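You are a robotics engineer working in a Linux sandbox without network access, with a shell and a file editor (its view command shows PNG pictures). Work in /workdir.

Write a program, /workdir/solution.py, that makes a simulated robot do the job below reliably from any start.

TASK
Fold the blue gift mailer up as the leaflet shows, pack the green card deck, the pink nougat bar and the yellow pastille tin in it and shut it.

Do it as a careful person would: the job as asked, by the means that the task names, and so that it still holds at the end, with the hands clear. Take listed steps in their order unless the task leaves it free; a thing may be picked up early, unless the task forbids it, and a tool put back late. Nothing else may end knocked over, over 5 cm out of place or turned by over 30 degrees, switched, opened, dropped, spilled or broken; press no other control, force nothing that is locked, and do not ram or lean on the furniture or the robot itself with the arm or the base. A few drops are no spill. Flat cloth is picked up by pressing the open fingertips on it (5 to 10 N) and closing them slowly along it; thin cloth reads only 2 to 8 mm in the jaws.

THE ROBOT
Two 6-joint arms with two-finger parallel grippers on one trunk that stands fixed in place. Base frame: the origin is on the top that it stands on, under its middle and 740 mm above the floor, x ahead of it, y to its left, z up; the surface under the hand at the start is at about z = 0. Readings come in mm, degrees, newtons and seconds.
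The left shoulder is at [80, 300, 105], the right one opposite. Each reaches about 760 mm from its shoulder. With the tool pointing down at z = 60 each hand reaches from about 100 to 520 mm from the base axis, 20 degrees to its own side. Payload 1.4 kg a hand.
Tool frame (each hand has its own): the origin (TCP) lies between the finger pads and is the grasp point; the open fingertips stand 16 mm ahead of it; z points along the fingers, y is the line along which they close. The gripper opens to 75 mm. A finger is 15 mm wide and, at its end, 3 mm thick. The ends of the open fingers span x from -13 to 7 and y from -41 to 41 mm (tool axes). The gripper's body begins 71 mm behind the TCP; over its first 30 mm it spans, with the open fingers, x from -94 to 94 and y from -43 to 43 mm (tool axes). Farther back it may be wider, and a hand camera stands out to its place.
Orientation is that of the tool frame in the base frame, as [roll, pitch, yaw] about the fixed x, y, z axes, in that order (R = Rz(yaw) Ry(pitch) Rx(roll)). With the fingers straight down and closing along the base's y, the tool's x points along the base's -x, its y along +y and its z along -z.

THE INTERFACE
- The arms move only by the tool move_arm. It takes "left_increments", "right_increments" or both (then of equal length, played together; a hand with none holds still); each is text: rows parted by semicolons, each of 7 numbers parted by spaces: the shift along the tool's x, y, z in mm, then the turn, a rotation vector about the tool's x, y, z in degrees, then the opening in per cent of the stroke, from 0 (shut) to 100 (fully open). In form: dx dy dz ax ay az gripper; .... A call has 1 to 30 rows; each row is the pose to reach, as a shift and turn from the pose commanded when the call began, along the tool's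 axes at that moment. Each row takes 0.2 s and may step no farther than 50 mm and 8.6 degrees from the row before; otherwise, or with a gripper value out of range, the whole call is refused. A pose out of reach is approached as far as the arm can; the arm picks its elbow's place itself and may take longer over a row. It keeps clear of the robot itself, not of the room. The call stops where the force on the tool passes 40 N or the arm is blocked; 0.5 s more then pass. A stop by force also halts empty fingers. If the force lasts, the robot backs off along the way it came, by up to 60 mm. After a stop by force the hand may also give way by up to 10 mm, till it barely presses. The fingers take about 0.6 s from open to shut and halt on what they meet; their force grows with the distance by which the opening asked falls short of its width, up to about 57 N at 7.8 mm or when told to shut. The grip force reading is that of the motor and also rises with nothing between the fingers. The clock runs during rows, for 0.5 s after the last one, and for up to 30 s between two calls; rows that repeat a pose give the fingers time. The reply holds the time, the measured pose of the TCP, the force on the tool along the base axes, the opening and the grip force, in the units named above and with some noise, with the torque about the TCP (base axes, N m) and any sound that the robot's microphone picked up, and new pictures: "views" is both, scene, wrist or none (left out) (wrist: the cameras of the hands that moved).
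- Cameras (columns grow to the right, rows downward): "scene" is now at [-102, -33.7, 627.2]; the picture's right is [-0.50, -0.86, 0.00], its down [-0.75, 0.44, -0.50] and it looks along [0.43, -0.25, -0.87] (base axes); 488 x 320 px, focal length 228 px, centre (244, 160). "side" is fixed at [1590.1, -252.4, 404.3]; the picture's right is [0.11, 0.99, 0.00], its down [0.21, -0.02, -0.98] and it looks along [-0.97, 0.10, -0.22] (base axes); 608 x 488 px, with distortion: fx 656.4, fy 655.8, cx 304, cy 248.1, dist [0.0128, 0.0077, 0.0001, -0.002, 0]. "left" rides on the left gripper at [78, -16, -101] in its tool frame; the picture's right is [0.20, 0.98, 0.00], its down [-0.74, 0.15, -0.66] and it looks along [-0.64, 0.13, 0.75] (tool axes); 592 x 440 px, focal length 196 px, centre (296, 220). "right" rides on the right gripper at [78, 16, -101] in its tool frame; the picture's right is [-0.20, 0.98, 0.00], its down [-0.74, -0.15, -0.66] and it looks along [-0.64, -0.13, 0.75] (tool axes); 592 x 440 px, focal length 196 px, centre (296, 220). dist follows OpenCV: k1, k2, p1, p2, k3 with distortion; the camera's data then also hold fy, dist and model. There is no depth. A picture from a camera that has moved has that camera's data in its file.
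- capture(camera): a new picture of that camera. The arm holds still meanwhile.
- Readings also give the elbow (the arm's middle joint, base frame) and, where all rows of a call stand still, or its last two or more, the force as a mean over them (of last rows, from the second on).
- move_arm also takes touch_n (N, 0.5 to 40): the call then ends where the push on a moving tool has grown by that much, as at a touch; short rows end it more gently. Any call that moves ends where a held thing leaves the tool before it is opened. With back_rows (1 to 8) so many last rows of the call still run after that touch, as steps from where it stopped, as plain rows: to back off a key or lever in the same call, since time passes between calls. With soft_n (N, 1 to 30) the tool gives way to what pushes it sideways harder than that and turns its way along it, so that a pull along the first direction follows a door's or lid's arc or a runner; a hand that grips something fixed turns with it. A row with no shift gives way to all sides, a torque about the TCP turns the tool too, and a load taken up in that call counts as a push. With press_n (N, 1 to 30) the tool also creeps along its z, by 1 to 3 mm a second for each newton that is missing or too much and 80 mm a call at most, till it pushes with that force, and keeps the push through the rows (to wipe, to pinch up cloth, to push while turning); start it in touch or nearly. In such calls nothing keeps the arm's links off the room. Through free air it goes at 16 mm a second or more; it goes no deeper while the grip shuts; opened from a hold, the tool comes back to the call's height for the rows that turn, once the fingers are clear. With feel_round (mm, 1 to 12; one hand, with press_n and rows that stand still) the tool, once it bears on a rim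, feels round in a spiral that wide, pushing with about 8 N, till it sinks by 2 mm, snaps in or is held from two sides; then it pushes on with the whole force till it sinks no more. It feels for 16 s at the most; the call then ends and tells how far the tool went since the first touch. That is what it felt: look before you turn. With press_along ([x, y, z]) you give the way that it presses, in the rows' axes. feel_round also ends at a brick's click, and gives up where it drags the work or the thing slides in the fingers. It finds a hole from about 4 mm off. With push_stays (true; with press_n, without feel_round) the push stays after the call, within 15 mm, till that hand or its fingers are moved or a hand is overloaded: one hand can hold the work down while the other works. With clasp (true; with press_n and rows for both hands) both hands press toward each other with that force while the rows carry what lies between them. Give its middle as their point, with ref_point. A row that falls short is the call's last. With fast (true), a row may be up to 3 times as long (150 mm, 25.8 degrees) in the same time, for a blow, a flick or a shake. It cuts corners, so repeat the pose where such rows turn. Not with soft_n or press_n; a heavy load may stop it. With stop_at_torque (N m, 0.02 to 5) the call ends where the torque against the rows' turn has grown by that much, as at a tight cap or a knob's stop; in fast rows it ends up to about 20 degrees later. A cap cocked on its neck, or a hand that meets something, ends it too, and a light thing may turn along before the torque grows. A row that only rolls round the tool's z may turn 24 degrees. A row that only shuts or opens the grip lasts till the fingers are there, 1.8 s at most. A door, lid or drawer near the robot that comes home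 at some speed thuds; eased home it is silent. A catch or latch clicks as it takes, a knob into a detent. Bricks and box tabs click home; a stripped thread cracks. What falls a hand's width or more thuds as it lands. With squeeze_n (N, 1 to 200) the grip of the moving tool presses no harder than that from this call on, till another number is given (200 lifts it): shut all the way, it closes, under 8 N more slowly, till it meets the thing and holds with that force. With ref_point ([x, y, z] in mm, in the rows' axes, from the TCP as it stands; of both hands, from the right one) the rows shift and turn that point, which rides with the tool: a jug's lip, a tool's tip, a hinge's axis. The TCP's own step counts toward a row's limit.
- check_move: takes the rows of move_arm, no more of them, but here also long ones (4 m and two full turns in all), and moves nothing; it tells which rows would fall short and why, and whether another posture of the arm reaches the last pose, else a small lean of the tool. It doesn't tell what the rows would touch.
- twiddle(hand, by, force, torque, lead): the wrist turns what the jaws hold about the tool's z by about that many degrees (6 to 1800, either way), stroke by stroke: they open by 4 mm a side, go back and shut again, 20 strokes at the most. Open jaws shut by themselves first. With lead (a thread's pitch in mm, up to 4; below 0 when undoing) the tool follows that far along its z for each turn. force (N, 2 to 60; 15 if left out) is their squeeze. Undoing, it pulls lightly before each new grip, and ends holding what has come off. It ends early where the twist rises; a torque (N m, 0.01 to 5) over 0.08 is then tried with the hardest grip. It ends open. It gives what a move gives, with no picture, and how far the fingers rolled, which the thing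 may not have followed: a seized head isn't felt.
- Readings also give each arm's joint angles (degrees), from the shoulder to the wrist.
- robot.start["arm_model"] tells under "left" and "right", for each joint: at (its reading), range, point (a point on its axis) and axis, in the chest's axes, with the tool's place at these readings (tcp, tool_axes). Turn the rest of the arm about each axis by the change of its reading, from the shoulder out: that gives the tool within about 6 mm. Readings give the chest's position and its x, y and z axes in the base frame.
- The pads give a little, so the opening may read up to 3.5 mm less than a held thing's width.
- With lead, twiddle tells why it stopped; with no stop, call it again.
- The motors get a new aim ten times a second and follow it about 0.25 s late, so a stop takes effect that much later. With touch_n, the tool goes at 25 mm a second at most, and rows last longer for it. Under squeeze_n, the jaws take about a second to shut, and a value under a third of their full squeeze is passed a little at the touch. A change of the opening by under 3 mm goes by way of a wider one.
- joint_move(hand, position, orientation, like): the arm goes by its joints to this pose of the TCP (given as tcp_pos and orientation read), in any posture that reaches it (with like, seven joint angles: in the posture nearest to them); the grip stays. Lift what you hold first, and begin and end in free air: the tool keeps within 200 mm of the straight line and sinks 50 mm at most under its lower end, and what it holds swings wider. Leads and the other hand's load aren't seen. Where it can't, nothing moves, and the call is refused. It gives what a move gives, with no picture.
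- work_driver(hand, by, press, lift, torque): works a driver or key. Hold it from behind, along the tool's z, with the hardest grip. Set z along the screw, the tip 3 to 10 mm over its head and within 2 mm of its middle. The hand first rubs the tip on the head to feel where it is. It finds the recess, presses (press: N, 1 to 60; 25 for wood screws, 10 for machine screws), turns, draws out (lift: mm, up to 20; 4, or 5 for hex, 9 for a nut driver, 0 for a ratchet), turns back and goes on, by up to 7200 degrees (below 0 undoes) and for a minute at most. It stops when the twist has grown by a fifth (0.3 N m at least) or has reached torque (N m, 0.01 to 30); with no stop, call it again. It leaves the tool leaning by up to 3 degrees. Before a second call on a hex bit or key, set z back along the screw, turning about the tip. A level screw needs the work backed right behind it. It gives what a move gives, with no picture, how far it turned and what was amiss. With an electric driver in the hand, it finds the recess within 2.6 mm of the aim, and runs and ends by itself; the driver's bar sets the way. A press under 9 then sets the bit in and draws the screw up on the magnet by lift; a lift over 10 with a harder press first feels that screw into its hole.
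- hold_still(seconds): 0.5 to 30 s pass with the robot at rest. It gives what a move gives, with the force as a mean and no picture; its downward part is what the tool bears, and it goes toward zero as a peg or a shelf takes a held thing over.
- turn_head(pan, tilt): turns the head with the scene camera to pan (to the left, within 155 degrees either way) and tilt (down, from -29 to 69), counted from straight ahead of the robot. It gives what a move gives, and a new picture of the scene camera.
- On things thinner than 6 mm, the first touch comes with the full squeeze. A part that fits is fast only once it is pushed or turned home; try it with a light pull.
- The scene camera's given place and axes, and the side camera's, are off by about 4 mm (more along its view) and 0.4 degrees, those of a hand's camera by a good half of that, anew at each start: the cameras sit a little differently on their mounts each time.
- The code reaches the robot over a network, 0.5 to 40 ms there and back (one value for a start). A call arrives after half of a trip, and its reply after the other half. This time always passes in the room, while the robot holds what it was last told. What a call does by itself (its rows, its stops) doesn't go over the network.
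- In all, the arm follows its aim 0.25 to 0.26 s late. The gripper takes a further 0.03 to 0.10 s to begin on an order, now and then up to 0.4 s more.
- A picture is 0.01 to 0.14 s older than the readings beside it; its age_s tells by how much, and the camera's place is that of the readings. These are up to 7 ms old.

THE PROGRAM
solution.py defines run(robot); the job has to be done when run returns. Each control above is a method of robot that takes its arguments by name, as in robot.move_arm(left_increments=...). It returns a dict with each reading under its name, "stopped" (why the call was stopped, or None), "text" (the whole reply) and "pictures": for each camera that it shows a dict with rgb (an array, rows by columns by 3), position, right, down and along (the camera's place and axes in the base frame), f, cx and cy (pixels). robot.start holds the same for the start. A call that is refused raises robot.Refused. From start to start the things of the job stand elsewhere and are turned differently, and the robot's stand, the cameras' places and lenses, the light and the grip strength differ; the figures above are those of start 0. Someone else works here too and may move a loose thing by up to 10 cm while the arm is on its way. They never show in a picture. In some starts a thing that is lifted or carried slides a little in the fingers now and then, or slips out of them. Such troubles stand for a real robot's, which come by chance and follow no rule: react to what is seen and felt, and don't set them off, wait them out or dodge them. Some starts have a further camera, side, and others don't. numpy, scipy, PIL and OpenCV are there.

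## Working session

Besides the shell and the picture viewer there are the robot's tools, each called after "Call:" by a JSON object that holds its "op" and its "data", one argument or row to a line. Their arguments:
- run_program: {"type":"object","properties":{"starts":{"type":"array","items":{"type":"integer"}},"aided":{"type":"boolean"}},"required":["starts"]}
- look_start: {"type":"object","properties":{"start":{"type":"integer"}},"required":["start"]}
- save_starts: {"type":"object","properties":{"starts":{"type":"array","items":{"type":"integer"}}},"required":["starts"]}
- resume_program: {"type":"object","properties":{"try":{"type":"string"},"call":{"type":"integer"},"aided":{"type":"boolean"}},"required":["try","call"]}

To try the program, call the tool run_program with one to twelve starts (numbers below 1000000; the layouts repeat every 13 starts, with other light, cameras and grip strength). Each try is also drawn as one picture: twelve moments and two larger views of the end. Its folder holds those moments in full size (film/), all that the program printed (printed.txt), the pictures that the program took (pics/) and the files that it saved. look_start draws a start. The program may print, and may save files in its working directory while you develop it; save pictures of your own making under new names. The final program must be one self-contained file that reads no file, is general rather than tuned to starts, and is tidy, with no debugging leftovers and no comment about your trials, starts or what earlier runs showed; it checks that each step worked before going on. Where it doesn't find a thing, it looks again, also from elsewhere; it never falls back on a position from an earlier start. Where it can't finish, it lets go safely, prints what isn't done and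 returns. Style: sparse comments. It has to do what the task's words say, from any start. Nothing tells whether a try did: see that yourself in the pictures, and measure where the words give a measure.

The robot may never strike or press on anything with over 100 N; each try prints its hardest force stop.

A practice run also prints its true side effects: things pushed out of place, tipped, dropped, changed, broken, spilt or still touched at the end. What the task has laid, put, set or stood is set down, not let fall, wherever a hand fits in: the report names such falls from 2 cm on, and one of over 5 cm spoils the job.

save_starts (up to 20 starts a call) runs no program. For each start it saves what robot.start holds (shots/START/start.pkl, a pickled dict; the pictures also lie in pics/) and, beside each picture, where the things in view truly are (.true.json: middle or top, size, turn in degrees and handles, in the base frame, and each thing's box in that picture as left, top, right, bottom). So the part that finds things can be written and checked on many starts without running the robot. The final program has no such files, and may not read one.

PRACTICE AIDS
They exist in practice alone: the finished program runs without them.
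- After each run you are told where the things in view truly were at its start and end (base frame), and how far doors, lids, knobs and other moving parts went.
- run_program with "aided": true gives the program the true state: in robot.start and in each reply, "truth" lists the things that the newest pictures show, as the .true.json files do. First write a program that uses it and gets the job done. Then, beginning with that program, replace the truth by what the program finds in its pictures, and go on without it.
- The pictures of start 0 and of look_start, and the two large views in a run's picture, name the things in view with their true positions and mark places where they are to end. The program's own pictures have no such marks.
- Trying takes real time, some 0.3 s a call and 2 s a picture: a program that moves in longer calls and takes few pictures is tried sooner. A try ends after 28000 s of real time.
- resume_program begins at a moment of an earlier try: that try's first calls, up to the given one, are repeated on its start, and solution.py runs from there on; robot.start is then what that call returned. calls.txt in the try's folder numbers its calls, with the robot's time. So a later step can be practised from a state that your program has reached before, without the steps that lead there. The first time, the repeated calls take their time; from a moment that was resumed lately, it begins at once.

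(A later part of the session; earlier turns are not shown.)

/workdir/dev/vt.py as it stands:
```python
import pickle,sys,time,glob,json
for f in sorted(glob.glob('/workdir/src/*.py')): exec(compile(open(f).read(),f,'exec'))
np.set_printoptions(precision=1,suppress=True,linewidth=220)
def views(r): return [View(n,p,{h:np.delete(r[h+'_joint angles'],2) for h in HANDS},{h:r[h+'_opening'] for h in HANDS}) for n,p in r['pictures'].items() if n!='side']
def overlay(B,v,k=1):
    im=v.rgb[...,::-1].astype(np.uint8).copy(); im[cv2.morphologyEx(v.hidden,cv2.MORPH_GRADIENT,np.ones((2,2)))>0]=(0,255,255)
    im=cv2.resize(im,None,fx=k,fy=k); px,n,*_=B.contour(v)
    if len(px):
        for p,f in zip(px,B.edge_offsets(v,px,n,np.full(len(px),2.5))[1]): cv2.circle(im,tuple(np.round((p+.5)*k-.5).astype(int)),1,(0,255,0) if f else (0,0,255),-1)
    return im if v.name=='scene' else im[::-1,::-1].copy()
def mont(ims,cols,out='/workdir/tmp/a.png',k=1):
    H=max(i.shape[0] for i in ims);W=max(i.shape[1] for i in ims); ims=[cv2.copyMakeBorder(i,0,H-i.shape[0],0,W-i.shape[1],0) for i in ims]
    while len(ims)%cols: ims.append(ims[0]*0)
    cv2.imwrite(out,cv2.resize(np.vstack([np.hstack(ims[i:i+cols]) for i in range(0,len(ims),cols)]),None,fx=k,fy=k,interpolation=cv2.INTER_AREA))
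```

```bash
cd /workdir && cat src/b_see.py
```

```text
# ---------------------------------------------------------------- pictures

def outline_samples():
    points, normals, owners = [], [], []
    for index, (_, _, _, outline) in enumerate(PANELS.values()):
        for a, b in zip(outline, np.roll(outline, -1, 0)):
            length = norm(b - a)
            for along in np.linspace(2.5, length - 2.5, int(length / 5)):
                points.append(a + (b - a) * along / length)
                normals.append(np.cross(b - a, Z) / length)
                owners.append(index)
    return np.array(points), np.array(normals), np.array(owners)


def hangs_on(panel, crease):
    return panel is not None and (panel == crease or hangs_on(PANELS[panel][0], crease))


SAMPLES, NORMALS, OWNERS = outline_samples()
CARRIES = np.array([[hangs_on(panel, crease) for crease in CREASES] for panel in PANELS])


def twist(values):
    return shift(*values[:3]) @ turn(values[3:6])


def sample(image, pixels, outside=0.0):
    return ndimage.map_coordinates(image, [pixels[..., 1], pixels[..., 0]], order=1, cval=outside, output=float)


class View:
    """A picture with the state of the arms when it was taken."""

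    def __init__(self, name, picture, joints, openings):
        self.name, self.joints, self.openings = name, joints, openings
        self.rgb = np.asarray(picture["rgb"], np.float32)
        self.focal, self.centre = picture["f"], np.array([picture["cx"], picture["cy"]]) - 0.5
        self.given = shift(*picture["position"])
        axes = np.column_stack([picture["right"], picture["down"], picture["along"]])
        self.given[:3, :3] = Rotation.from_matrix(axes).as_matrix()
        self.pose = self.given
        self.hidden = self.colour = self.tint = self.blue = None

    def balance(self, grey):
        self.colour = cv2.GaussianBlur(self.rgb, (0, 0), 0.7) * (grey.mean() / grey).astype(np.float32)
        red, _, blue = cv2.split(self.colour)
        self.tint = blue - red
        self.blue = np.clip((self.tint / (blue + red + 20) - 0.13) / 0.12, 0, 1)

    def colours_at(self, points, image):
        """Colours of these points, and which of them are in sight."""
        pixels = self.project(points)
        return np.stack([sample(plane, pixels) for plane in cv2.split(image)], -1), sample(self.hidden, pixels, 1) == 0

    def project(self, points):
        local = (points - self.pose[:3, 3]) @ self.pose[:3, :3]
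        return self.centre + self.focal * local[..., :2] / np.maximum(local[..., 2:], 1)

    def cover(self, shapes):
        """Mask of the pixels that these convex shapes take up."""
        mask = np.zeros(self.rgb.shape[:2], np.uint8)
        for corners in shapes:
            depth = (corners - self.pose[:3, 3]) @ self.pose[:3, 2] - 15
            if depth.min() < 0:
                i, j = np.nonzero(np.outer(depth > 0, depth < 0))
                cuts = corners[i] + (corners[j] - corners[i]) * (depth[i] / (depth[i] - depth[j]))[:, None]
                corners = np.vstack([corners[depth > 0], cuts])
            if len(corners):
                hull = cv2.convexHull(np.round(16 * self.project(corners)).astype(np.int32))
                cv2.fillConvexPoly(mask, hull, 1, shift=4)
        return mask

    def card(self, poses):
        return self.cover([apply(poses[name], PANELS[name][3]) for name in PANELS])


ARM_SPREAD = np.r_[1, 1.2, 1.2, 2, 2, 2, [0.4] * 6, [0.4] * 3, 10, 6, 6, 0.4, 0.4, 0.1,
                   2, 2, 2, 1, 1, 1, 2, 2, 2, 0.2, 0.2, 0.2]
HEAD_SPREAD = np.r_[3, 3, 6, 0.4, 0.4, 0.4]
VIEW_SPREAD = np.r_[0.7, 0.7, 0.7, 0.15, 0.15, 0.15]
PART = {"left": slice(0, 33), "right": slice(33, 66), "scene": slice(66, 72)}
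PLACE, ANGLES = slice(72, 75), slice(75, 91)


class Belief:
    """Kalman estimate of the errors of arms and cameras, the mailer's place and its crease angles."""

    def __init__(self):
        spread = np.r_[ARM_SPREAD, ARM_SPREAD, HEAD_SPREAD, 10, 10, 3, [0.1] * len(CREASES)]
        self.mean, self.cov = np.zeros(len(spread)), np.diag(spread ** 2)
        self.greys = {name: [] for name in PART}

    @property
    def box(self):
        return planar(*self.mean[PLACE])

    @property
    def angles(self):
        return dict(zip(CREASES, self.mean[ANGLES]))

    def panels(self, changes=None):
        return fold({**self.angles, **(changes or {})}, self.box)

    def assume(self, index, value, spread):
        self.mean[index] = value
        self.cov[index], self.cov[:, index] = 0, 0
        self.cov[index, index] = spread ** 2

    def expect(self, crease, angle, spread):
        self.assume(ANGLES.start + CREASES.index(crease), angle, spread)

    def expect_box(self, pose, spread):
        for i, value in enumerate((*pose[:2, 3], heading(pose[:, 0]))):
            self.assume(PLACE.start + i, value, spread if i < 2 else spread / 2.5)

    def hand(self, hand, q, errors=None):
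        """Where a hand truly is when its joints read q."""
        e = self.mean[PART[hand]] if errors is None else errors
        fore = sin(q[1] + q[2] - 14)
        load = np.r_[0, e[12:15] * [sin(q[1]) + 0.6 * fore, fore, sin(q[1:4].sum())], 0, 0]
        tip = links(hand, q + e[:6] + e[6:12] * np.radians(q - [50, 0, 120, 40, 90, 0]) + load)[4]
        return shift(*e[15:18]) @ turn(e[18:21], shoulder(hand)) @ tip @ twist(e[21:27])

    def aim(self, hand, pose):
        """The joint angles to ask for so that the hand truly gets to a pose, and their margin."""
        asked = pose
        for _ in range(3):
            q, _ = solve(hand, asked)
            asked = links(hand, q)[4] @ inv(self.hand(hand, q)) @ pose
        return solve(hand, asked)

    def camera(self, view, errors):
        if view.name == "scene":
            return view.given @ twist(errors)
        q = view.joints[view.name]
        return self.hand(view.name, q, errors) @ inv(links(view.name, q)[4]) @ view.given @ twist(errors[27:])

    def camera_slopes(self, view):
        errors = self.mean[PART[view.name]]
        back = inv(self.camera(view, errors))
        moves = [back @ self.camera(view, errors + step) for step in 0.01 * np.eye(len(errors))]
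        return np.array([[*m[:3, 3], *np.degrees([m[2, 1], m[0, 2], m[1, 0]])] for m in moves]).T / 0.01

    def mount(self, view):
        """Gives a view its corrected pose and the mask of what the robot hides."""
        view.pose = self.camera(view, self.mean[PART[view.name]])
        shapes = []
        for hand in HANDS:
            q = view.joints[hand]
            tip = self.hand(hand, q)
            parts = hand_shapes(hand, view.openings[hand])
            shapes += [apply(tip, part) for part in (parts[:-2] if hand == view.name else parts)]
            shapes += [part + self.mean[PART[hand]][15:18] for part in arm_shapes(hand, q)]
        shapes.append(cuboid((-50, 45), (-45, 45), (0, 15)))
        margin = 3 if view.name == "scene" else 11
        view.hidden = cv2.dilate(view.cover(shapes), np.ones((margin, margin), np.uint8))
        colours, seen = view.colours_at(GRID[40:120:2, 70:230:2], view.rgb)
        seen &= (colours.min(-1) > 70) & (colours.max(-1) < np.minimum(1.3 * colours.min(-1), 253))
        if seen.sum() > 100:
            self.greys[view.name].append(np.median(colours[seen] / colours[seen].mean(1, keepdims=True), 0))
        view.balance(np.median(self.greys[view.name] or [np.ones(3)], 0))
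        return view

    def contour(self, view):
        """Pixels on the mailer's silhouette, their normals, and their slopes by camera and mailer."""
        poses = self.panels()
        stack = np.array(list(poses.values()))[OWNERS]
        up, points = stack[:, :3, 2], np.einsum("nij,nj->ni", stack[:, :3, :3], SAMPLES) + stack[:, :3, 3]
        facing = np.sign(((view.pose[:3, 3] - points) * up).sum(1))[:, None]
        points = points + PIVOT * facing * up
        pixels = view.project(points)
        along = view.project(points + np.cross(up, np.einsum("nij,nj->ni", stack[:, :3, :3], NORMALS))) - pixels
        weight = np.clip(norm(along, axis=1), 0, 1)
        normals = facing * along[:, ::-1] * [-1, 1] / (norm(along, axis=1)[:, None] + 1e-9)
        local, card = apply(inv(view.pose), points), view.card(poses)
        gap = (1.5 + 2 * view.focal / np.maximum(local[:, 2:], 30)) * normals
        keep = ((local[:, 2] > 30) & (sample(view.hidden, pixels, 1) == 0) & (sample(card, pixels - gap) > 0.5)
                & (sample(card, pixels + gap, 1) < 0.5) & (sample(card, pixels + 2 * gap, 1) < 0.5))
        points, local, normals = points[keep], local[keep], normals[keep]
        slope = view.focal / local[:, 2:] * np.c_[normals, -(normals * local[:, :2]).sum(1) / local[:, 2]]
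        by_camera = -np.c_[slope, np.radians(np.cross(local, slope))]
        slope = slope @ view.pose[:3, :3].T
        hinges = [(self.box[:3, 3], Z)]
        hinges += [(apply(poses[c], PANELS[c][1]), poses[c][:3, :3] @ PANELS[c][2]) for c in CREASES]
        by_turns = np.radians([np.cross(points - point, slope) @ axis for point, axis in hinges]).T
        by_turns[:, 1:] *= CARRIES[OWNERS[keep]]
        return pixels[keep], normals, weight[keep], by_camera, np.c_[slope[:, :2], by_turns]

    @staticmethod
    def edge_offsets(view, pixels, normals, reach):
        """How far along each normal the blue ends in the picture, and where that was found."""
        offsets = np.arange(-np.ceil(reach.max()) - 5, np.ceil(reach.max()) + 5.1, 0.5)
        lines = pixels[:, None] + normals[:, None] * offsets[:, None]
        blue = ndimage.uniform_filter1d(sample(view.blue, lines), 5, axis=1)
        blind = ndimage.maximum_filter1d(sample(view.hidden, lines, 1), 9, axis=1) > 0
        drop = (np.roll(blue, 4, 1) - np.roll(blue, -4, 1)) * ~blind * (abs(offsets) <= reach[:, None])
        rows, best = np.arange(len(pixels)), (drop - 0.25 * abs(offsets) / reach[:, None]).argmax(1)
        fall = -np.gradient(sample(view.tint, lines), axis=1) * (abs(offsets - offsets[best, None]) <= 2.5)
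        fall = np.maximum(fall - 0.5 * fall.max(1, keepdims=True), 0)
        found = (drop[rows, best] > 0.6) & (fall.sum(1) > 0)
        return (fall * offsets).sum(1) / (fall.sum(1) + 1e-9), found

    def fit(self, views):
        """Takes in the mailer's edges in these views. Returns the share of them that matched."""
        size = len(self.mean)
        prior = np.diag(np.r_[np.zeros(size), np.tile(VIEW_SPREAD, len(views)) ** 2])
        prior[:size, :size] = self.cov
        start = np.r_[self.mean, np.zeros(6 * len(views))]
        state, stiffness = start.copy(), inv(prior)
        chains = [self.camera_slopes(view) for view in views]
        for scale in (2.5, 2.5, 1.7, 1.1, 0.7, 0.4, 0.2, 0.1, 0):
            matrix, pull, matched, total = stiffness.copy(), stiffness @ (start - state), 0, 1e-9
            for k, (view, chain) in enumerate(zip(views, chains)):
                own = slice(size + 6 * k, size + 6 * k + 6)
                view.pose = self.camera(view, self.mean[PART[view.name]]) @ twist(state[own])
                pixels, normals, weight, by_camera, by_mailer = self.contour(view)
                if not len(pixels):
                    continue
                slopes = np.zeros((len(pixels), len(state)))
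                slopes[:, PART[view.name]], slopes[:, own] = by_camera @ chain, by_camera
                slopes[:, PLACE.start:size] = by_mailer
                reach = 2.5 + scale * np.minimum(np.sqrt((slopes @ prior * slopes).sum(1)), 16)
                miss, found = self.edge_offsets(view, pixels, normals, reach)
                matched, total = matched + weight @ found, total + weight.sum()
                weight = weight * found / (1 + (4 * miss / reach) ** 2) / (0.5 + reach / 4) ** 2
                matrix += slopes.T @ (weight[:, None] * slopes)
                pull += slopes.T @ (weight * miss)
            state += np.linalg.solve(matrix, pull)
            self.mean = state[:size].copy()
        self.cov = inv(matrix)[:size, :size]
        return matched / total

    def learn(self, hand, measure, spread):
        """Takes in that measure(errors of this arm) should be zero."""
        errors = self.mean[PART[hand]]
        miss = np.atleast_1d(measure(errors))
        slopes = np.zeros((len(miss), len(self.mean)))
        slopes[:, PART[hand]] = np.array([measure(errors + d) - miss for d in 0.01 * np.eye(len(errors))]).T / 0.01
        gain = self.cov @ slopes.T @ inv(slopes @ self.cov @ slopes.T + spread ** 2 * np.eye(len(miss)))
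        self.mean, self.cov = self.mean - gain @ miss, self.cov - gain @ slopes @ self.cov


CELL = 5.0
GRID = np.stack([*np.meshgrid(np.arange(-200, 800, CELL), np.arange(-750, 750, CELL), indexing="ij"),
                 np.zeros((200, 300))], -1)


def cells(points):
    """Column and row of points in maps laid out like GRID."""
    return (np.asarray(points)[..., :2] - GRID[0, 0, :2])[..., ::-1] / CELL


def find_blank(view):
    """Best place of the flat blank in a view of the table, and the share of it that shows blue."""
    pixels = view.project(GRID + CARD * Z)
    votes = ((2 * sample(view.blue, pixels) - 1) * (1 - sample(view.hidden, pixels, 1))).astype(np.float32)
    best = []
    for yaw in range(0, 360, 4):
        stencil = np.zeros((131, 131), np.float32)
        for _, _, _, outline in PANELS.values():
            corners = 65 + apply(turn(yaw * Z), outline)[:, 1::-1] / CELL
            cv2.fillConvexPoly(stencil, np.round(corners).astype(np.int32), 1)
        score = cv2.filter2D(votes, -1, stencil / stencil.sum(), borderType=cv2.BORDER_CONSTANT)
        best.append((score.max(), *GRID.reshape(-1, 3)[score.argmax(), :2], yaw))
    share, *place = max(best)
    return planar(*place), share


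def agreement(views, panels):
    """How much more blue than other colours shows where these panels would be."""
    return sum(((2 * view.blue - 1) * (view.card(panels) > view.hidden)).sum() for view in views)


def find_moved(view, belief):
    """Best place of the mailer, folded as it is, within a hand's length of where it was."""
    if abs(belief.mean[ANGLES]).max() < 20:
        return find_blank(view)[0]
    best = belief.box
    for steps, yaws in ((range(-120, 121, 20), range(-30, 31, 10)), (range(-15, 16, 5), range(-9, 10, 3))):
        best = max((best @ planar(*change) for change in itertools.product(steps, steps, yaws)),
                   key=lambda box: agreement([view], fold(belief.angles, box)))
    return best


def find_fingertips(belief, views):
    """Corrects a hand camera's place by where the open fingertips show in its pictures."""
    view, zoom, size = views[-1], 4, 24
    hand, q = view.name, view.joints[view.name]
    light = np.mean([np.log(v.rgb.max(2) + 10) for v in views], 0)
    corners = np.array([(5, s * (view.openings[hand] / 2 + 0.7), 0) for s in (1, -1)])

    def predict(errors, points=corners):
        view.pose = belief.camera(view, errors)
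        return view.project(apply(belief.hand(hand, q, errors), points))

    errors, seen = belief.mean[PART[hand]], []
    for apex, shape in zip(predict(errors), hand_shapes(hand, view.openings[hand])[:4:2]):
        patch = sample(light, apex + np.stack(np.meshgrid(*[np.arange(-size, size, 1 / zoom)] * 2), -1))
        finger = np.zeros((28 * zoom, 28 * zoom), np.float32)
        cv2.fillConvexPoly(finger, cv2.convexHull(np.int32(np.round(zoom * (predict(errors, shape) - apex + 14)))), 1)
        stencil = cv2.GaussianBlur(finger, (0, 0), 1.5 * zoom) - finger
        score = cv2.matchTemplate(patch.astype(np.float32), stencil - stencil.mean(), cv2.TM_CCORR)
        seen.append(apex + np.array(cv2.minMaxLoc(score)[3]) / zoom + 14 - size)
    moved = seen - predict(errors)
    if norm(moved[0] - moved[1]) < 5:
        belief.learn(hand, lambda e: (predict(e) - seen).ravel(), 0.6)
    return moved


# Hue range, least saturation and least brightness of each item's colour.
HUES = {"green card deck": (115, 172, 0.22, 25), "pink nougat bar": (322, 362, 0.14, 60),
        "yellow pastille tin": (39, 64, 0.3, 60)}


def item_corners(name):
    return cuboid((-0.5, 0.5), (-0.5, 0.5), (0, 1)) * ITEMS[name]


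def item_mask(view, name):
    low, high, saturation, brightness = HUES[name]
    h, s, v = cv2.split(cv2.cvtColor(view.colour, cv2.COLOR_RGB2HSV))
    return (((h - low) % 360 < high - low) & (s > saturation) & (v > brightness)).astype(np.uint8)


def find_item(view, name, level=0.0):
    """Pose of an item that lies at this height in a view, or None."""
    length, width, height = ITEMS[name]
    mask = item_mask(view, name)
    count, labels = cv2.connectedComponents(cv2.dilate(mask, np.ones((3, 3), np.uint8)))
    plain = (np.ptp(view.colour, axis=2) < 0.14 * view.colour.max(2)) | (view.blue > 0.5)
    best, least = None, 0.7
    for label in np.nonzero(np.bincount(labels[mask > 0], minlength=count) > 25)[0]:
        hull = cv2.convexHull(np.argwhere((labels == label) & (mask > 0))[:, ::-1].astype(np.int32))
        rays = np.c_[(hull[:, 0] - view.centre) / view.focal, np.ones(len(hull))] @ view.pose[:3, :3].T
        if rays[:, 2].max() > -0.15:
            continue
        ground = view.pose[:2, 3] + rays[:, :2] * (level + height / 2 - view.pose[2, 3]) / rays[:, 2:]
        middle, sides, yaw = cv2.minAreaRect(ground.astype(np.float32))
        if not (0.6 * length < max(sides) < length + 35 and 0.6 * width < min(sides) < width + 35):
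            continue
        blob = cv2.fillConvexPoly(np.zeros_like(mask), hull, 1)
        ring = cv2.dilate(blob, np.ones((11, 11), np.uint8)) > cv2.dilate(blob, np.ones((5, 5), np.uint8))
        if plain[ring].mean() < 0.5:
            continue
        rim = np.argwhere((blob > cv2.erode(blob, np.ones((3, 3), np.uint8))) & (mask > view.hidden))[:, ::-1]
        if len(rim) < 0.3 * cv2.arcLength(hull, True):
            continue
        rim = rim[::1 + len(rim) // 150]
        scale = np.sqrt(blob.sum())

        def misfit(place):
            edge = cv2.convexHull(view.project(apply(planar(*place), item_corners(name))).astype(np.float32))[:, 0]
            normals = (np.roll(edge, -1, 0) - edge)[:, ::-1] * [1, -1]
            normals /= norm(normals, axis=1)[:, None]
            outside = (rim @ normals.T - (edge * normals).sum(1)).max(1) + 0.5
            return np.log1p((outside / (1 + 0.02 * scale)) ** 2).mean()

        for start in ([*middle, yaw], [*middle, yaw + 90]):
            simplex = start + np.vstack([np.zeros(3), 6 * np.eye(3)])
            found = minimize(misfit, start, method="Nelder-Mead", options={"initial_simplex": simplex, "xatol": 0.1})
            if found.fun < least:
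                best, least = shift(z=level) @ planar(*found.x), found.fun
    return best


# The leaflet's face in a frame under the middle of its lower edge, with y to its back.
LEAFLET_HALF = np.array([210.0, 152, 6])
LEAFLET_FACE = turn(55 * X) @ shift(y=LEAFLET_HALF[1])


def find_leaflet(view, panels):
    """Pose of the leaflet's face, known by its nine bluish drawings on cream paper, or None."""
    warmth = -view.tint / (view.colour[..., 0] + view.colour[..., 2] + 1)
    paper = (warmth > 0.02) & (warmth < 0.11) & (view.colour[..., 0] > 80)
    ink = (warmth < -0.04) > cv2.dilate(view.card(panels), np.ones((5, 5), np.uint8))
    drawings = cuboid((-134, 0, 134), (-104, -14, 70), (0,))
    between = cuboid((-198, -67, 67, 198), (-142, -58, 26, 108), (0,))
    around = np.vstack([cuboid((-222, 222), (-120, 0, 120), (0,)), cuboid((-170, 0, 170), (-164, 164), (0,))])
    place = np.array([250.0, 0, 180])
    for span, step, blur in (((400, 600, 180), (16, 16, 6), 3), ((24, 24, 6), (3, 3, 1), 2)):
        xs, ys, yaws = (np.arange(p - r, p + r, d) for p, r, d in zip(place, span, step))
        origins = cuboid(xs, ys, (0,))[:, None]

        def share(mask, spots):
            mask = cv2.GaussianBlur(np.float32(mask > view.hidden), (0, 0), blur)
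            return np.array([sample(mask, view.project(origins + apply(turn(yaw * Z) @ LEAFLET_FACE, spots))).mean(1)
                             for yaw in yaws])

        scores = share(ink, drawings) * (share(paper, between) - 0.7 * share(paper, around))
        i, j = np.unravel_index(scores.argmax(), scores.shape)
        place = np.r_[origins[j, 0, :2], yaws[i]]
    return planar(*place) @ LEAFLET_FACE if scores.max() > 0.1 else None


def find_table(views, panels):
    """Map of how far each cell lies inside the table's plain grey top."""
    top = np.zeros(GRID.shape[:2], bool)
    for view in views:
        colours, seen = view.colours_at(GRID, view.colour)
        smooth = ndimage.morphological_gradient(np.log(colours.mean(2) + 5), 3) < 0.12
        top |= ndimage.binary_opening(seen & smooth & (np.ptp(colours, axis=2) < 0.08 * colours.max(2)), np.ones((5, 5)))
    card = sample(views[0].card(panels), views[0].project(GRID)) > 0
    labels, _ = ndimage.label(top | ndimage.binary_dilation(card, iterations=6))
    top &= np.isin(labels, labels[card | (norm(GRID, axis=2) < 150)])
    hull = cv2.convexHull(np.argwhere(top | card)[:, ::-1].astype(np.int32))
    return CELL * ndimage.distance_transform_edt(cv2.fillConvexPoly(np.zeros(labels.shape, np.uint8), hull, 1))
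```

```bash
cd /workdir && cat src/d_start.py; cat mk rs film dev/ex.py dev/p1.py dev/trace.py
```

```text
# ---------------------------------------------------------------- finding and shifting things

HEAD = (0, 62)
SLIDE_DRAG = 5.0
WORK_AREA = [(110, -190), (310, -190), (310, 300), (110, 300)]
FLAT = np.vstack([SAMPLES[::3], cuboid(range(-60, 61, 40), range(-100, 281, 40), (PIVOT,))])


def survey(rig):
    """Draws the arms back and finds the blank, the table, the leaflet and the items."""
    rig.move({hand: [Step(np.r_[rig.asked[hand][0], REST[1:]], STROKE, 200), Step(REST, speed=200)] for hand in HANDS})
    for hand in HANDS:
        rig.anchor(hand)
    view = locate_blank(rig)
    leaflet = find_leaflet(view, rig.belief.panels())
    if leaflet is not None:
        pan = np.clip(heading((leaflet - view.pose)[:, 3]), -120, 120)
        leaflet = find_leaflet(rig.call("turn_head", pan=pan, tilt=HEAD[1])[0], rig.belief.panels())
        rig.call("turn_head", pan=HEAD[0], tilt=HEAD[1])
    if leaflet is not None:
        rig.fixtures.append((leaflet @ shift(z=-60), LEAFLET_HALF + 60 * Z))
    views = [view]
    for hand in HANDS:
        calibrate(rig, hand)
        views += rig.look("scene")
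        rig.travel(hand, REST)
    note_items(rig, [rig.belief.mount(view) for view in views])
    rig.table = find_table(views, rig.belief.panels())


def locate_blank(rig):
    for pan, tilt in (HEAD, (-35, 55), (35, 55)):
        view, = rig.call("turn_head", pan=pan, tilt=tilt)
        pose, share = find_blank(view)
        rig.belief.expect_box(pose, 10)
        if share > 0.35 and rig.belief.fit([view]) > 0.6:
            if (pan, tilt) != HEAD:
                rig.call("turn_head", pan=HEAD[0], tilt=HEAD[1])
            return view
    raise Trouble("the mailer is not in sight")


def check(rig, *cameras, moved=0.0):
    """Brings the mailer's place and angles up to date, searching wider if it is not where it was."""
    belief, views = rig.belief, rig.look(*cameras)
    belief.cov[PLACE, PLACE] += np.diag([1, 1, 0.16]) * moved ** 2
    before = belief.mean.copy(), belief.cov.copy()
    if belief.fit(views) < 0.55:
        belief.mean, belief.cov = before
        head = [view for view in views if view.name == "scene"] or rig.look("scene")
        belief.expect_box(find_moved(belief.mount(head[0]), belief), 8)
        if belief.fit(head) < 0.5:
            raise Trouble("the mailer is not as it should be")
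        belief.fit(views)
    return views


def calibrate(rig, hand):
    """Learns an arm's errors from pictures of the blank taken in different postures."""
    edges = apply(rig.belief.box, SAMPLES[::10])
    clearance, options, views = rig.room(hand, STROKE, floor=35), [], []
    for x, y, z, azimuth, lean, spin in rig.random.uniform((-200, -200, 70, 0, 0, 0), (200, 200, 130, 360, 40, 360),
                                                           (2500, 6)):
        pose = tool(edges.mean(0) + [x, y, z], azimuth, lean, spin)
        rays = apply(inv(pose), edges) - [77, 0, -117]
        worth = ((rays @ [-0.64, 0, 0.75] > 0.68 * norm(rays, axis=1)) / norm(rays, axis=1)).sum()
        options.append((worth, pose))
    options = [(worth, solve(hand, pose)[0]) for worth, pose in sorted(options, key=lambda option: -option[0])[:1000]
               if rig.ease(hand, [pose], clearance) > 12]
    for _ in options[:3]:
        taken = [REST] + [view.joints[hand] for view in views]
        rig.travel(hand, max(options, key=lambda o: o[0] ** 2 * min(100, *norm(o[1] - taken, axis=1)))[1])
        views += check(rig, hand)
    if views:
        find_fingertips(rig.belief, views)
        note_items(rig, [rig.belief.mount(view) for view in views])


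def note_items(rig, views):
    for view, name in itertools.product(views, ITEMS):
        pose = None if name in rig.packed else find_item(view, name)
        if pose is not None:
            rig.items[name] = pose


def seek(rig, name):
    """Looks for an item with the head, and then with the hands' cameras all round."""
    rig.items.pop(name, None)
    for swing in (REST[0], -60, 10, 45):
        for hand in HANDS:
            joints = np.r_[swing, REST[1:]]
            if rig.room(hand, STROKE)(joints) > 5:
                rig.travel(hand, joints, STROKE)
        for camera in ("scene", *HANDS):
            note_items(rig, rig.look(camera))
            if name in rig.items:
                return
    raise Trouble(f"the {name} is not in sight")


GRIP_HEIGHT = 4.0
GRASPS = [tool(GRIP_HEIGHT * Z, azimuth, lean, 180) for lean in (0, 15, -15, 30) for azimuth in (0, 180)]


def handling_ease(rig, hand, name, pose):
    if solve(hand, pose)[1] < -5:
        return -100
    clearance = rig.room(hand, ITEMS[name][1] + 12, rig.obstacles(skip=[name]), REST, floor=-20)
    return rig.ease(hand, [shift(z=height) @ pose for height in (12, 60)], clearance)


def pick(rig, name, hands=HANDS):
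    """Takes an item off the table. Returns the hand and its pose in the item's frame."""
    width = ITEMS[name][1]
    for _ in range(6):
        if name not in rig.items:
            seek(rig, name)
        pose = rig.items[name]
        near = sorted(hands, key=lambda hand: norm(pose[:3, 3] - shoulder(hand)))
        _, (hand, grasp) = rig.best(itertools.product(near, GRASPS),
                                    lambda option: handling_ease(rig, option[0], name, pose @ option[1]))
        rig.travel(OTHER[hand], REST)
        rig.travel(hand, shift(z=55) @ pose @ grasp, STROKE)
        seen = find_item(rig.look(hand)[0], name)
        if seen is None:
            del rig.items[name]
            continue
        rig.items[name] = seen = seen @ turn(180 * Z * (seen[:, 0] @ pose[:, 0] < 0))
        if norm((seen - pose)[:3, 3]) > 25 or rig.ease(hand, [seen @ grasp, shift(z=50) @ seen @ grasp]) < 0:
            hands = HANDS
            continue
        rig.go(hand, Step(shift(z=25) @ seen @ grasp, min(STROKE, width + 22)), Step(seen @ grasp, speed=60, wait=0.2),
               Step(opening=0, wait=1), Step(shift(z=50) @ seen @ grasp), squeeze_n=30)
        del rig.items[name]
        if holds(rig, hand, name):
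            rig.loads[hand] = name
            return hand, grasp
        rig.go(hand, Step(opening=STROKE))
    raise Trouble(f"the {name} could not be picked up")


def holds(rig, hand, name):
    return abs(rig.width(hand) - ITEMS[name][1] + 1) < 6


def set_down(rig, hand, pose, above, gap):
    """Carries a hand's load to a pose and lets go there. Returns whether it got there."""
    name = rig.loads[hand]
    try:
        rig.travel(hand, shift(z=above) @ pose)
        if holds(rig, hand, name):
            rig.go(hand, Step(shift(z=12) @ pose), Step(shift(z=-1.5) @ pose, speed=30))
    except Trouble:
        if holds(rig, hand, name):
            raise
    arrived = holds(rig, hand, name)
    del rig.loads[hand]
    rig.go(hand, Step(opening=ITEMS[name][1] + gap, wait=0.6), Step(shift(z=above) @ pose if arrived else None))
    return arrived


def inside_table(rig, points):
    return sample(rig.table, cells(points))


def fixture_gap(rig, points):
    return min([norm(np.maximum(abs(apply(inv(pose), points)) - half, 0), axis=1).min()
                for pose, half in rig.fixtures[len(BODY):]], default=np.inf)


def distances(outlines):
    free = np.ones(GRID.shape[:2], np.uint8)
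    for outline in outlines:
        cv2.fillConvexPoly(free, cv2.convexHull(np.int32(np.round(cells(outline)))), 0)
    return CELL * ndimage.distance_transform_edt(free)


def set_aside(rig, name, outlines):
    """Puts an item on a free spot of the table outside these outlines."""
    corners, origin = item_corners(name), rig.items[name]
    away = distances(outlines + [cuboid((-45, 45), (-45, 45), (0,)) + foot for foot in FEET]
                     + [apply(pose, item_corners(other)) for other, pose in rig.items.items() if other != name])
    rim = cuboid((-0.5, 0, 0.5), (-0.5, 0.5), (0,)) * ITEMS[name]
    spots = GRID[::4, ::4][(away[::4, ::4] > 45) & (rig.table[::4, ::4] > 45)]
    spots = spots[np.argsort(norm(spots - origin[:3, 3], axis=1) - 4 * np.minimum(inside_table(rig, spots), 120))]
    places = [planar(x, y, yaw) for x, y, _ in spots for yaw in range(0, 360, 30)]
    places = [place for place in places if sample(away, cells(apply(place, rim)), 99).min() > 25
              and fixture_gap(rig, apply(place, corners)) > 15]

    def choose(hands, grasp):
        return rig.best(itertools.product(places, hands), lambda o: handling_ease(rig, o[1], name, o[0] @ grasp))[1]

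    hands = [hand for hand in HANDS if any(handling_ease(rig, hand, name, origin @ grasp) > 4 for grasp in GRASPS)]
    hand, grasp = pick(rig, name, choose(hands or HANDS, GRASPS[0])[1:])
    place, _ = choose([hand], grasp)
    if set_down(rig, hand, place @ grasp, 50, 16):
        rig.items[name] = place


def clear_area(rig, boxes):
    """Sets aside the items that lie in the work area or where the flat blank would be at any of these poses."""
    outlines = [WORK_AREA] + [apply(box, panel[3]) for box in boxes for panel in PANELS.values()]
    away = distances(outlines)
    for name in list(ITEMS) * 3:
        if name not in rig.items:
            seek(rig, name)
        if sample(away, cells(apply(rig.items[name], item_corners(name))), 99).min() < 15:
            set_aside(rig, name, outlines)


def slide_way(rig, goal):
    """Poses on a way for the flat blank that keeps it off the leaflet, the robot's feet and the table's edge."""
    start = rig.belief.box

    def way(bow):
        return [shift(*4 * share * (1 - share) * bow) @ blend(start, goal, share) for share in np.linspace(0, 1, 17)]

    def cost(bow):
        sweep = np.array([apply(box, FLAT) for box in way(bow)])
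        total = norm(bow) / 2 + 40 * sum(norm(sweep - pose[:3, 3], axis=2).min() < 70 for pose in rig.items.values())
        for box, points in zip(way(bow), sweep):
            total += 5 * max(0, 25 - fixture_gap(rig, points)) + max(0, 70 - norm(points - FEET[:, None], axis=2).min())
            total += 3 * max(0, 90 - inside_table(rig, apply(box, [30 * Y]))[0])
        return total

    return way(min(cuboid(range(-120, 121, 30), range(-120, 121, 30), (0,)), key=cost))


def dabbing(hand, point):
    """A pose that presses a fingertip on a point from straight under the wrist, as far as reach allows."""
    reach = (point - shoulder(hand))[:2]
    return tool(point, heading(reach), np.interp(norm(reach), (170, 260, 450, 620), (0, 12, 12, 35)), 180)


def best_stroke(rig, way):
    """Poses by hand for the longest part of a way along which two fingertips can lead the blank."""
    spots = [(0, 0), (0, -95), (0, 100), (0, 180), (0, 265)]
    spots += [(s * x, y) for x, y in ((130, 0), (210, 0), (112, -88), (112, 88), (110, 185)) for s in (1, -1)]
    tracks = {}
    for hand, spot in itertools.product(HANDS, spots):
        clearance = rig.room(hand, 0, rig.fixtures, REST, floor=-20)
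        tracks[hand, spot] = list(itertools.takewhile(
            lambda pose: (inside_table(rig, pose[None, :3, 3])[0] > 25
                          and rig.ease(hand, [pose, shift(z=40) @ pose], clearance) > 8),
            [dabbing(hand, apply(box, [*spot, CARD])) for box in way]))

    def stroke(pair):
        def apart(poses):
            clearance = rig.room("left", 0, [], rig.belief.aim("right", poses[1])[0], floor=-50)
            return norm((poses[0] - poses[1])[:3, 3]) > 400 or clearance(rig.belief.aim("left", poses[0])[0]) > 20
        return list(itertools.takewhile(apart, zip(*[tracks[key] for key in zip(HANDS, pair)])))

    pairs = sorted(itertools.permutations(spots, 2), key=lambda pair: -norm(np.subtract(*pair)))
    _, pair = rig.best([pair for pair in pairs if norm(np.subtract(*pair)) > 200], lambda p: len(stroke(p)), len(way))
    return dict(zip(HANDS, zip(*stroke(pair))))


def slide(rig, goal):
    """Slides the flat blank to a pose with a fingertip of each hand pressed on it."""
    for _ in range(8):
        miss = inv(rig.belief.box) @ goal
        if norm(miss[:3, 3]) < 10 and abs(turn_of(miss)[2]) < 3:
            return
        way = slide_way(rig, goal)
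        clear_area(rig, way)
        tracks, plans = best_stroke(rig, way), {}
        if len(tracks.get("left", ())) < 2:
            break
        for hand in HANDS:
            if rig.ease(OTHER[hand], tracks[OTHER[hand]][:1], rig.room(OTHER[hand], 0, [], floor=-50)) < 30:
                rig.travel(hand, REST)
        for hand in HANDS:
            rig.travel(hand, shift(z=35) @ tracks[hand][0], 0)
        check(rig, *HANDS, moved=1)
        if norm((rig.belief.box - way[0])[:3, 3]) > 10:
            continue
        for hand, poses in tracks.items():
            rig.press(hand, poses[0], CARD, 7)
            pulls = [SLIDE_DRAG * (b - a)[:3, 3] / (norm((b - a)[:3, 3]) + 0.1) for a, b in zip(poses, poses[1:])]
            plans[hand] = [Step(rig.pushing(hand, pose, pull - 8 * Z), speed=70) for pose, pull in zip(poses[1:], pulls)]
        rig.move(plans)
        rig.move({hand: [Step(poses[-1]), Step(shift(z=40) @ poses[-1])] for hand, poses in tracks.items()})
        rig.belief.expect_box(way[len(plans["left"])], 12)
        check(rig, "scene", *HANDS)
    raise Trouble("the blank could not be slid to where both hands reach it")
#!/usr/bin/env python
"""mk [final | first last [rundir]] [at=call] [x=extra.py] [moves=1]"""
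import sys,glob,pickle
a=[x for x in sys.argv[1:] if '=' not in x]; kw=dict(x.split('=') for x in sys.argv[1:] if '=' in x)
s=''.join(open(f).read() for f in sorted(glob.glob('/workdir/src/*.py')))
if a!=['final']:
    s+=(open(kw['x']).read() if 'x' in kw else '')+open('/workdir/dev/trace.py').read()+f"DEV.update(first={a[0]},last={a[1]},moves={kw.get('moves',0)})\n"
    if a[2:]:
        d=f'/workdir/runs/{a[2]}'
        if 'at' in kw:
            n=int(kw['at']); st=max((x for x in(pickle.load(open(f,'rb')) for f in glob.glob(d+'/state*.pkl')) if x['n']<=n),key=lambda x:x['n'])
            for r in pickle.load(open(d+'/log.pkl','rb')):
                if r['n']>n: break
                st['belief']['mean']=r['mean']; st.update(n=r['n'],asked=r['asked'],openings=r.get('openings') or {h:r[h+'_opening'] for h in('left','right')},**r.get('more',{}))
                if r['cov'] is not None: st['belief']['cov']=r['cov'].astype(float)
        else: st=pickle.load(open(f'{d}/state{a[0]}.pkl','rb'))
        s+=f"DEV['state']={pickle.dumps(st)!r}\n"; print('resume at call',st['n'])
open('/workdir/solution.py','w').write(s)
#!/usr/bin/env python
"""replica run: rs seed [first [last]] [k=v sim options] ; film via ./film"""
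import sys,os,glob,pickle
os.environ['OMP_NUM_THREADS']=os.environ['OPENBLAS_NUM_THREADS']='1'
sys.path.insert(0,'/workdir/dev'); import sim
sim.cv2.setNumThreads(1)
a=[x for x in sys.argv[1:] if '=' not in x]; kw={k:eval(v) for k,v in(x.split('=') for x in sys.argv[1:] if '=' in x)}
seed=int(a[0]); first=int(a[1]) if a[1:] else 0; last=int(a[2]) if a[2:] else 99; d=f'/workdir/tmp/s{seed}'; os.makedirs(d,exist_ok=True)
G={}
for f in sorted(glob.glob('/workdir/src/*.py'))+([kw.pop('x')] if 'x' in kw else [])+['/workdir/dev/trace.py']: exec(compile(open(f).read(),f,'exec'),G)
G['DEV'].update(dir=d,first=first,last=last,moves=kw.pop('moves',0))
if first:
    s=sim.Sim.__new__(sim.Sim); s.__dict__=pickle.load(open(f'{d}/sim{first}.pkl','rb')); s.__dict__.update(kw); s.start=s.reply(); G['DEV']['state']=open(f'{d}/state{first}.pkl','rb').read()
else:
    for f in glob.glob(d+'/*'): os.remove(f)
    s=sim.Sim(seed,**kw)
s.film=[s.d.time,.2]; s.frames=[]; G['run'](s); pickle.dump(s.__dict__,open(d+'/end.pkl','wb'))
#!/usr/bin/env python
"""film seed t0 t1 n [ex,ey,ez (box frame eye)] [ax,ay,az] [f]"""
import sys,pickle; sys.path.insert(0,'/workdir/dev'); from sim import *
a=sys.argv; s=Sim.__new__(Sim); s.__dict__=pickle.load(open(f'/workdir/tmp/s{a[1]}/end.pkl','rb')); ims=[]; B=None
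for t in np.linspace(float(a[2]),float(a[3]),int(a[4])):
    tt,q=min(s.frames,key=lambda f:abs(f[0]-t)); s.d.qpos[:]=q; mujoco.mj_kinematics(s.m,s.d)
    if B is None: B=s.body('base'); B=planar(*B[:2,3],-90)
    im=s.view(apply(B,eval(a[5]) if a[5:] else (200,-420,330)),apply(B,eval(a[6]) if a[6:] else (0,0,60)),float(a[7]) if a[7:] else 330,340,260).copy(); cv2.putText(im,'%.1f'%tt,(4,14),0,.5,(255,255,0)); ims.append(im)
while len(ims)%4: ims.append(im*0)
cv2.imwrite('/workdir/tmp/a.png',np.vstack([np.hstack(ims[i:i+4]) for i in range(0,len(ims),4)])[...,::-1])
exec(open('/workdir/dev/vt.py').read())
class Fake: start={**{h+'_joint angles':np.insert(REST,2,0) for h in HANDS},**{h+'_opening':0 for h in HANDS}}
def mkrig(leaf=None):
    r=Rig(Fake)
    r.belief.hand=lambda h,q,e=None: links(h,q)[4]; r.belief.aim=solve
    if leaf: r.fixtures.append((planar(*leaf)@shift(y=-96)@LEAFLET_FACE@shift(z=-60),LEAFLET_HALF+60*Z))
    return r
def chart(title,f,xs=range(180,301,40),ys=range(-140,201,20)):
    print(title); print('   ',*['%3d'%(y/10) for y in ys])
    for x in xs: print(x,*['%3s'%(lambda e:'.' if e<3 else int(min(e,99)))(f(x,y)) for y in ys])


def exp(rig):
    hand='right'; belief=rig.belief; place=lambda p: belief.box@p
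    def rep(tag):
        P=inv(belief.box)@rig.pose(hand); o=WALK_OPENING/2+1
        say(tag,*(apply(P,[(5,-o,0),(5,o,0)])+[0,127,0])[:,1:],'F',(rig.force(hand)@belief.box[:3,:3])[1:],rig.force('left')[2],'ang',DEV['truth']['front']['now'],DEV['truth']['base']['centre'],'t%.1f'%rig.reply['clock'])
    rig.go('left',Step(rig.pushing('left',rig.pose('left'),-27*Z),speed=40)); say(inv(belief.box)@rig.pose('left'))
    landing,walk,arc=front_course()
    rig.go(hand, Step(shift(z=5) @ place(landing), speed=60)); rig.press(hand, place(landing), 0, 0)
    for i,(p,push) in enumerate(walk+arc+arc[:2:-2]): rig.go(hand,Step(rig.pushing(hand,place(p),push*belief.box[:3,1]),speed=60)); rep(i)
STAGES[:]=[('exp',exp)]


# ================= development tracing (not part of the final program)
import pickle, time, traceback, os, functools
np.set_printoptions(precision=1, suppress=True, linewidth=220)
DEV = dict(out=None, truth={}, n=0, log=[], depth=0, ims=[], dir='.', first=0, last=99, state=None)
def say(*a): print(' ' * DEV['depth'] + ' '.join(map(str, a)), file=DEV['out'], flush=True)
def short(n): return ''.join(w[0] for w in n.split()) if ' ' in n else n[0].upper()
TRUE_NAMES = {'front wall': 'front', 'back wall': 'back', 'tuck flap': 'tuck', 'lid tuck': 'tuck'}
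for _s in HANDS: TRUE_NAMES.update({f'{_s} outer wall': f'{_s} outer', f'{_s} wall top': f'{_s} top', f'{_s} inner wall': f'{_s} inner', f'front {_s} ear': f'{_s} front ear', f'back {_s} ear': f'{_s} back ear', f'{_s} lid wing': f'{_s} wing', f'lid {_s} wing': f'{_s} wing'})
def true_line(rig):
    T, B = DEV['truth'], rig.belief; b = T.get('base'); o = []
    if b and 'centre' in b: o.append('box %s err %s z%.0f t%s' % (B.mean[PLACE], np.r_[B.mean[PLACE][:2] - b['centre'][:2], wrap(B.mean[PLACE][2] - b['yaw'])], b['centre'][2], b.get('tilt')))
    if (type(rig.robot).__name__ == 'Sim'): o[-1:] = ['box %s t%s' % (B.mean[PLACE], b['tilt'])] + ['%s%s' % (h[0], (inv(B.box) @ rig.pose(h) - inv(planar(*b['centre'][:2], b['yaw'])) @ rig.robot.body(h + 'tip'))[:3, 3]) for h in HANDS if rig.asked[h][0] > 0]
    for c in CREASES:
        t = T.get(c, {}).get('now', np.nan)
        if abs(t) > 2 or abs(B.angles[c]) > 2: o.append('%s %.0f/%.0f' % (short(c), B.angles[c], t))
    return ' '.join(o)
_call, _fit = Rig.call, Belief.fit
def call(self, control, **k):
    v = _call(self, control, **k); r = self.reply; DEV['n'] += 1; DEV['rig'] = self
    for t in r.get('truth') or []:
        n = t['name'].replace('blue gift mailer', '').strip() or 'base'; DEV['truth'][TRUE_NAMES.get(n, n)] = t
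    odd = {a: b for a, b in r.items() if 'reach' in a or a == 'sound' or a == 'stopped' and b}
    if odd: say('!!', DEV['n'], odd)
    if control == 'move_arm' and DEV.get('moves'):
        say('m', DEV['n'], 't%.0f' % r['clock'], *['%s d%s F%s o%.1f' % (h[0], (self.pose(h) - self.goal(h))[:3, 3], self.force(h), self.width(h)) for h in HANDS if h + '_increments' in k or DEV['moves'] > 1])
    if not (type(self.robot).__name__ == 'Sim'): DEV['log'].append(dict(r, n=DEV['n'], mean=self.belief.mean.copy(), cov=self.belief.cov.copy() if v else None, asked=dict(self.asked), openings=dict(self.openings), more=dict(items=dict(self.items), loads=dict(self.loads), packed=list(self.packed)), pictures={a.name: r['pictures'][a.name] for a in v}))
    return v
def fit(self, views):
    m = _fit(self, views); say('fit', DEV['n'], ''.join(v.name[0] for v in views), '%.2f' % m, true_line(DEV['rig']))
    for v in views:
        im = v.rgb[..., ::-1].astype(np.uint8).copy(); im[cv2.morphologyEx(v.hidden, cv2.MORPH_GRADIENT, np.ones((2, 2))) > 0] = (0, 255, 255); px, n, *_ = self.contour(v)
        if len(px):
            for p, f in zip(px, self.edge_offsets(v, px, n, np.full(len(px), 2.5))[1]): cv2.circle(im, tuple(np.round(p).astype(int)), 1, (0, 255, 0) if f else (0, 0, 255), -1)
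        cv2.imwrite('%s/ov_%03d_%s.jpg' % (DEV['dir'], DEV['n'], v.name[0]), im if v.name == 'scene' else im[::-1, ::-1])
    return m
Rig.call, Belief.fit = call, fit
def brief(a):
    if isinstance(a, np.ndarray) and a.shape == (4, 4): return str(np.r_[a[:3, 3], heading(a[:, 0])].round())
    if isinstance(a, list) and len(a) > 5: return '..'
    if isinstance(a, (list, tuple)): return '(' + ','.join(map(brief, a[:3])) + ')'
    return '%.1f' % a if isinstance(a, float) else str(a)[:30]
def traced(f):
    @functools.wraps(f)
    def g(rig, *a, **k):
        say('>', f.__name__, *map(brief, a), 'call', DEV['n'], 't%.0f' % rig.reply['clock']); DEV['depth'] += 1
        try: r = f(rig, *a, **k)
        finally: DEV['depth'] -= 1
        if r is not None: say('<', f.__name__, brief(r))
        if (type(rig.robot).__name__ == 'Sim'):
            h = {k: round(v) for k, v in rig.robot.hits.items() if v > 1}; rig.robot.hits.clear()
            if h: say('  hits', h)
        return r
    return g
for _n, _f in list(globals().items()):
    if type(_f).__name__ == 'function' and _f.__code__.co_varnames[:1] == ('rig',) and _n not in ('true_line', 'check', 'holds', 'inside_table', 'fixture_gap', 'note_items', 'slide_way', 'clear_area', 'locate_blank', 'best_stroke', 'set_aside') and 'ease' not in _n: globals()[_n] = traced(_f)
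def run(robot):
    DEV['out'] = DEV['out'] or open(DEV['dir'] + '/out.txt', 'w'); rig = DEV['rig'] = Rig(robot)
    if DEV['state']:
        s = pickle.loads(DEV['state']); DEV['n'] = s.pop('n'); rig.belief.__dict__.update(s.pop('belief')); rig.__dict__.update(s)
    try:
        for i, (name, stage) in enumerate(STAGES):
            if not DEV['first'] <= i <= DEV['last']: continue
            t = time.process_time(); say('==', i, name); stage(rig)
            say('== done', i, 'call', DEV['n'], 't%.0f' % rig.reply['clock'], 'cpu%.0f' % (time.process_time() - t))
            s = {k: v for k, v in rig.__dict__.items() if k not in ('robot', 'reply')}; s.update(belief=rig.belief.__dict__, n=DEV['n']); pickle.dump(s, open(f"{DEV['dir']}/state{i + 1}.pkl", 'wb'))
            if (type(robot).__name__ == 'Sim'): pickle.dump(robot.__dict__, open(f"{DEV['dir']}/sim{i + 1}.pkl", 'wb'))
        say('ALL DONE')
    except Exception as e: say('FAILED', [f'{f.name}:{f.lineno}' for f in traceback.extract_tb(e.__traceback__) if f.name != 'g'], repr(e)); print('failed')
    finally:
        say('end', true_line(rig), {k.split()[-1]: (t.get('centre'), t.get('yaw'), t.get('tilt')) for k, t in DEV['truth'].items() if k in ITEMS}, [brief(p) for p, _ in rig.fixtures], 't%.1f' % rig.reply['clock'], {k: round(v) for k, v in vars(robot).get('hits', {}).items() if v > 1})
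        if DEV['log']: pickle.dump(DEV['log'], open('log.pkl', 'wb'))
```

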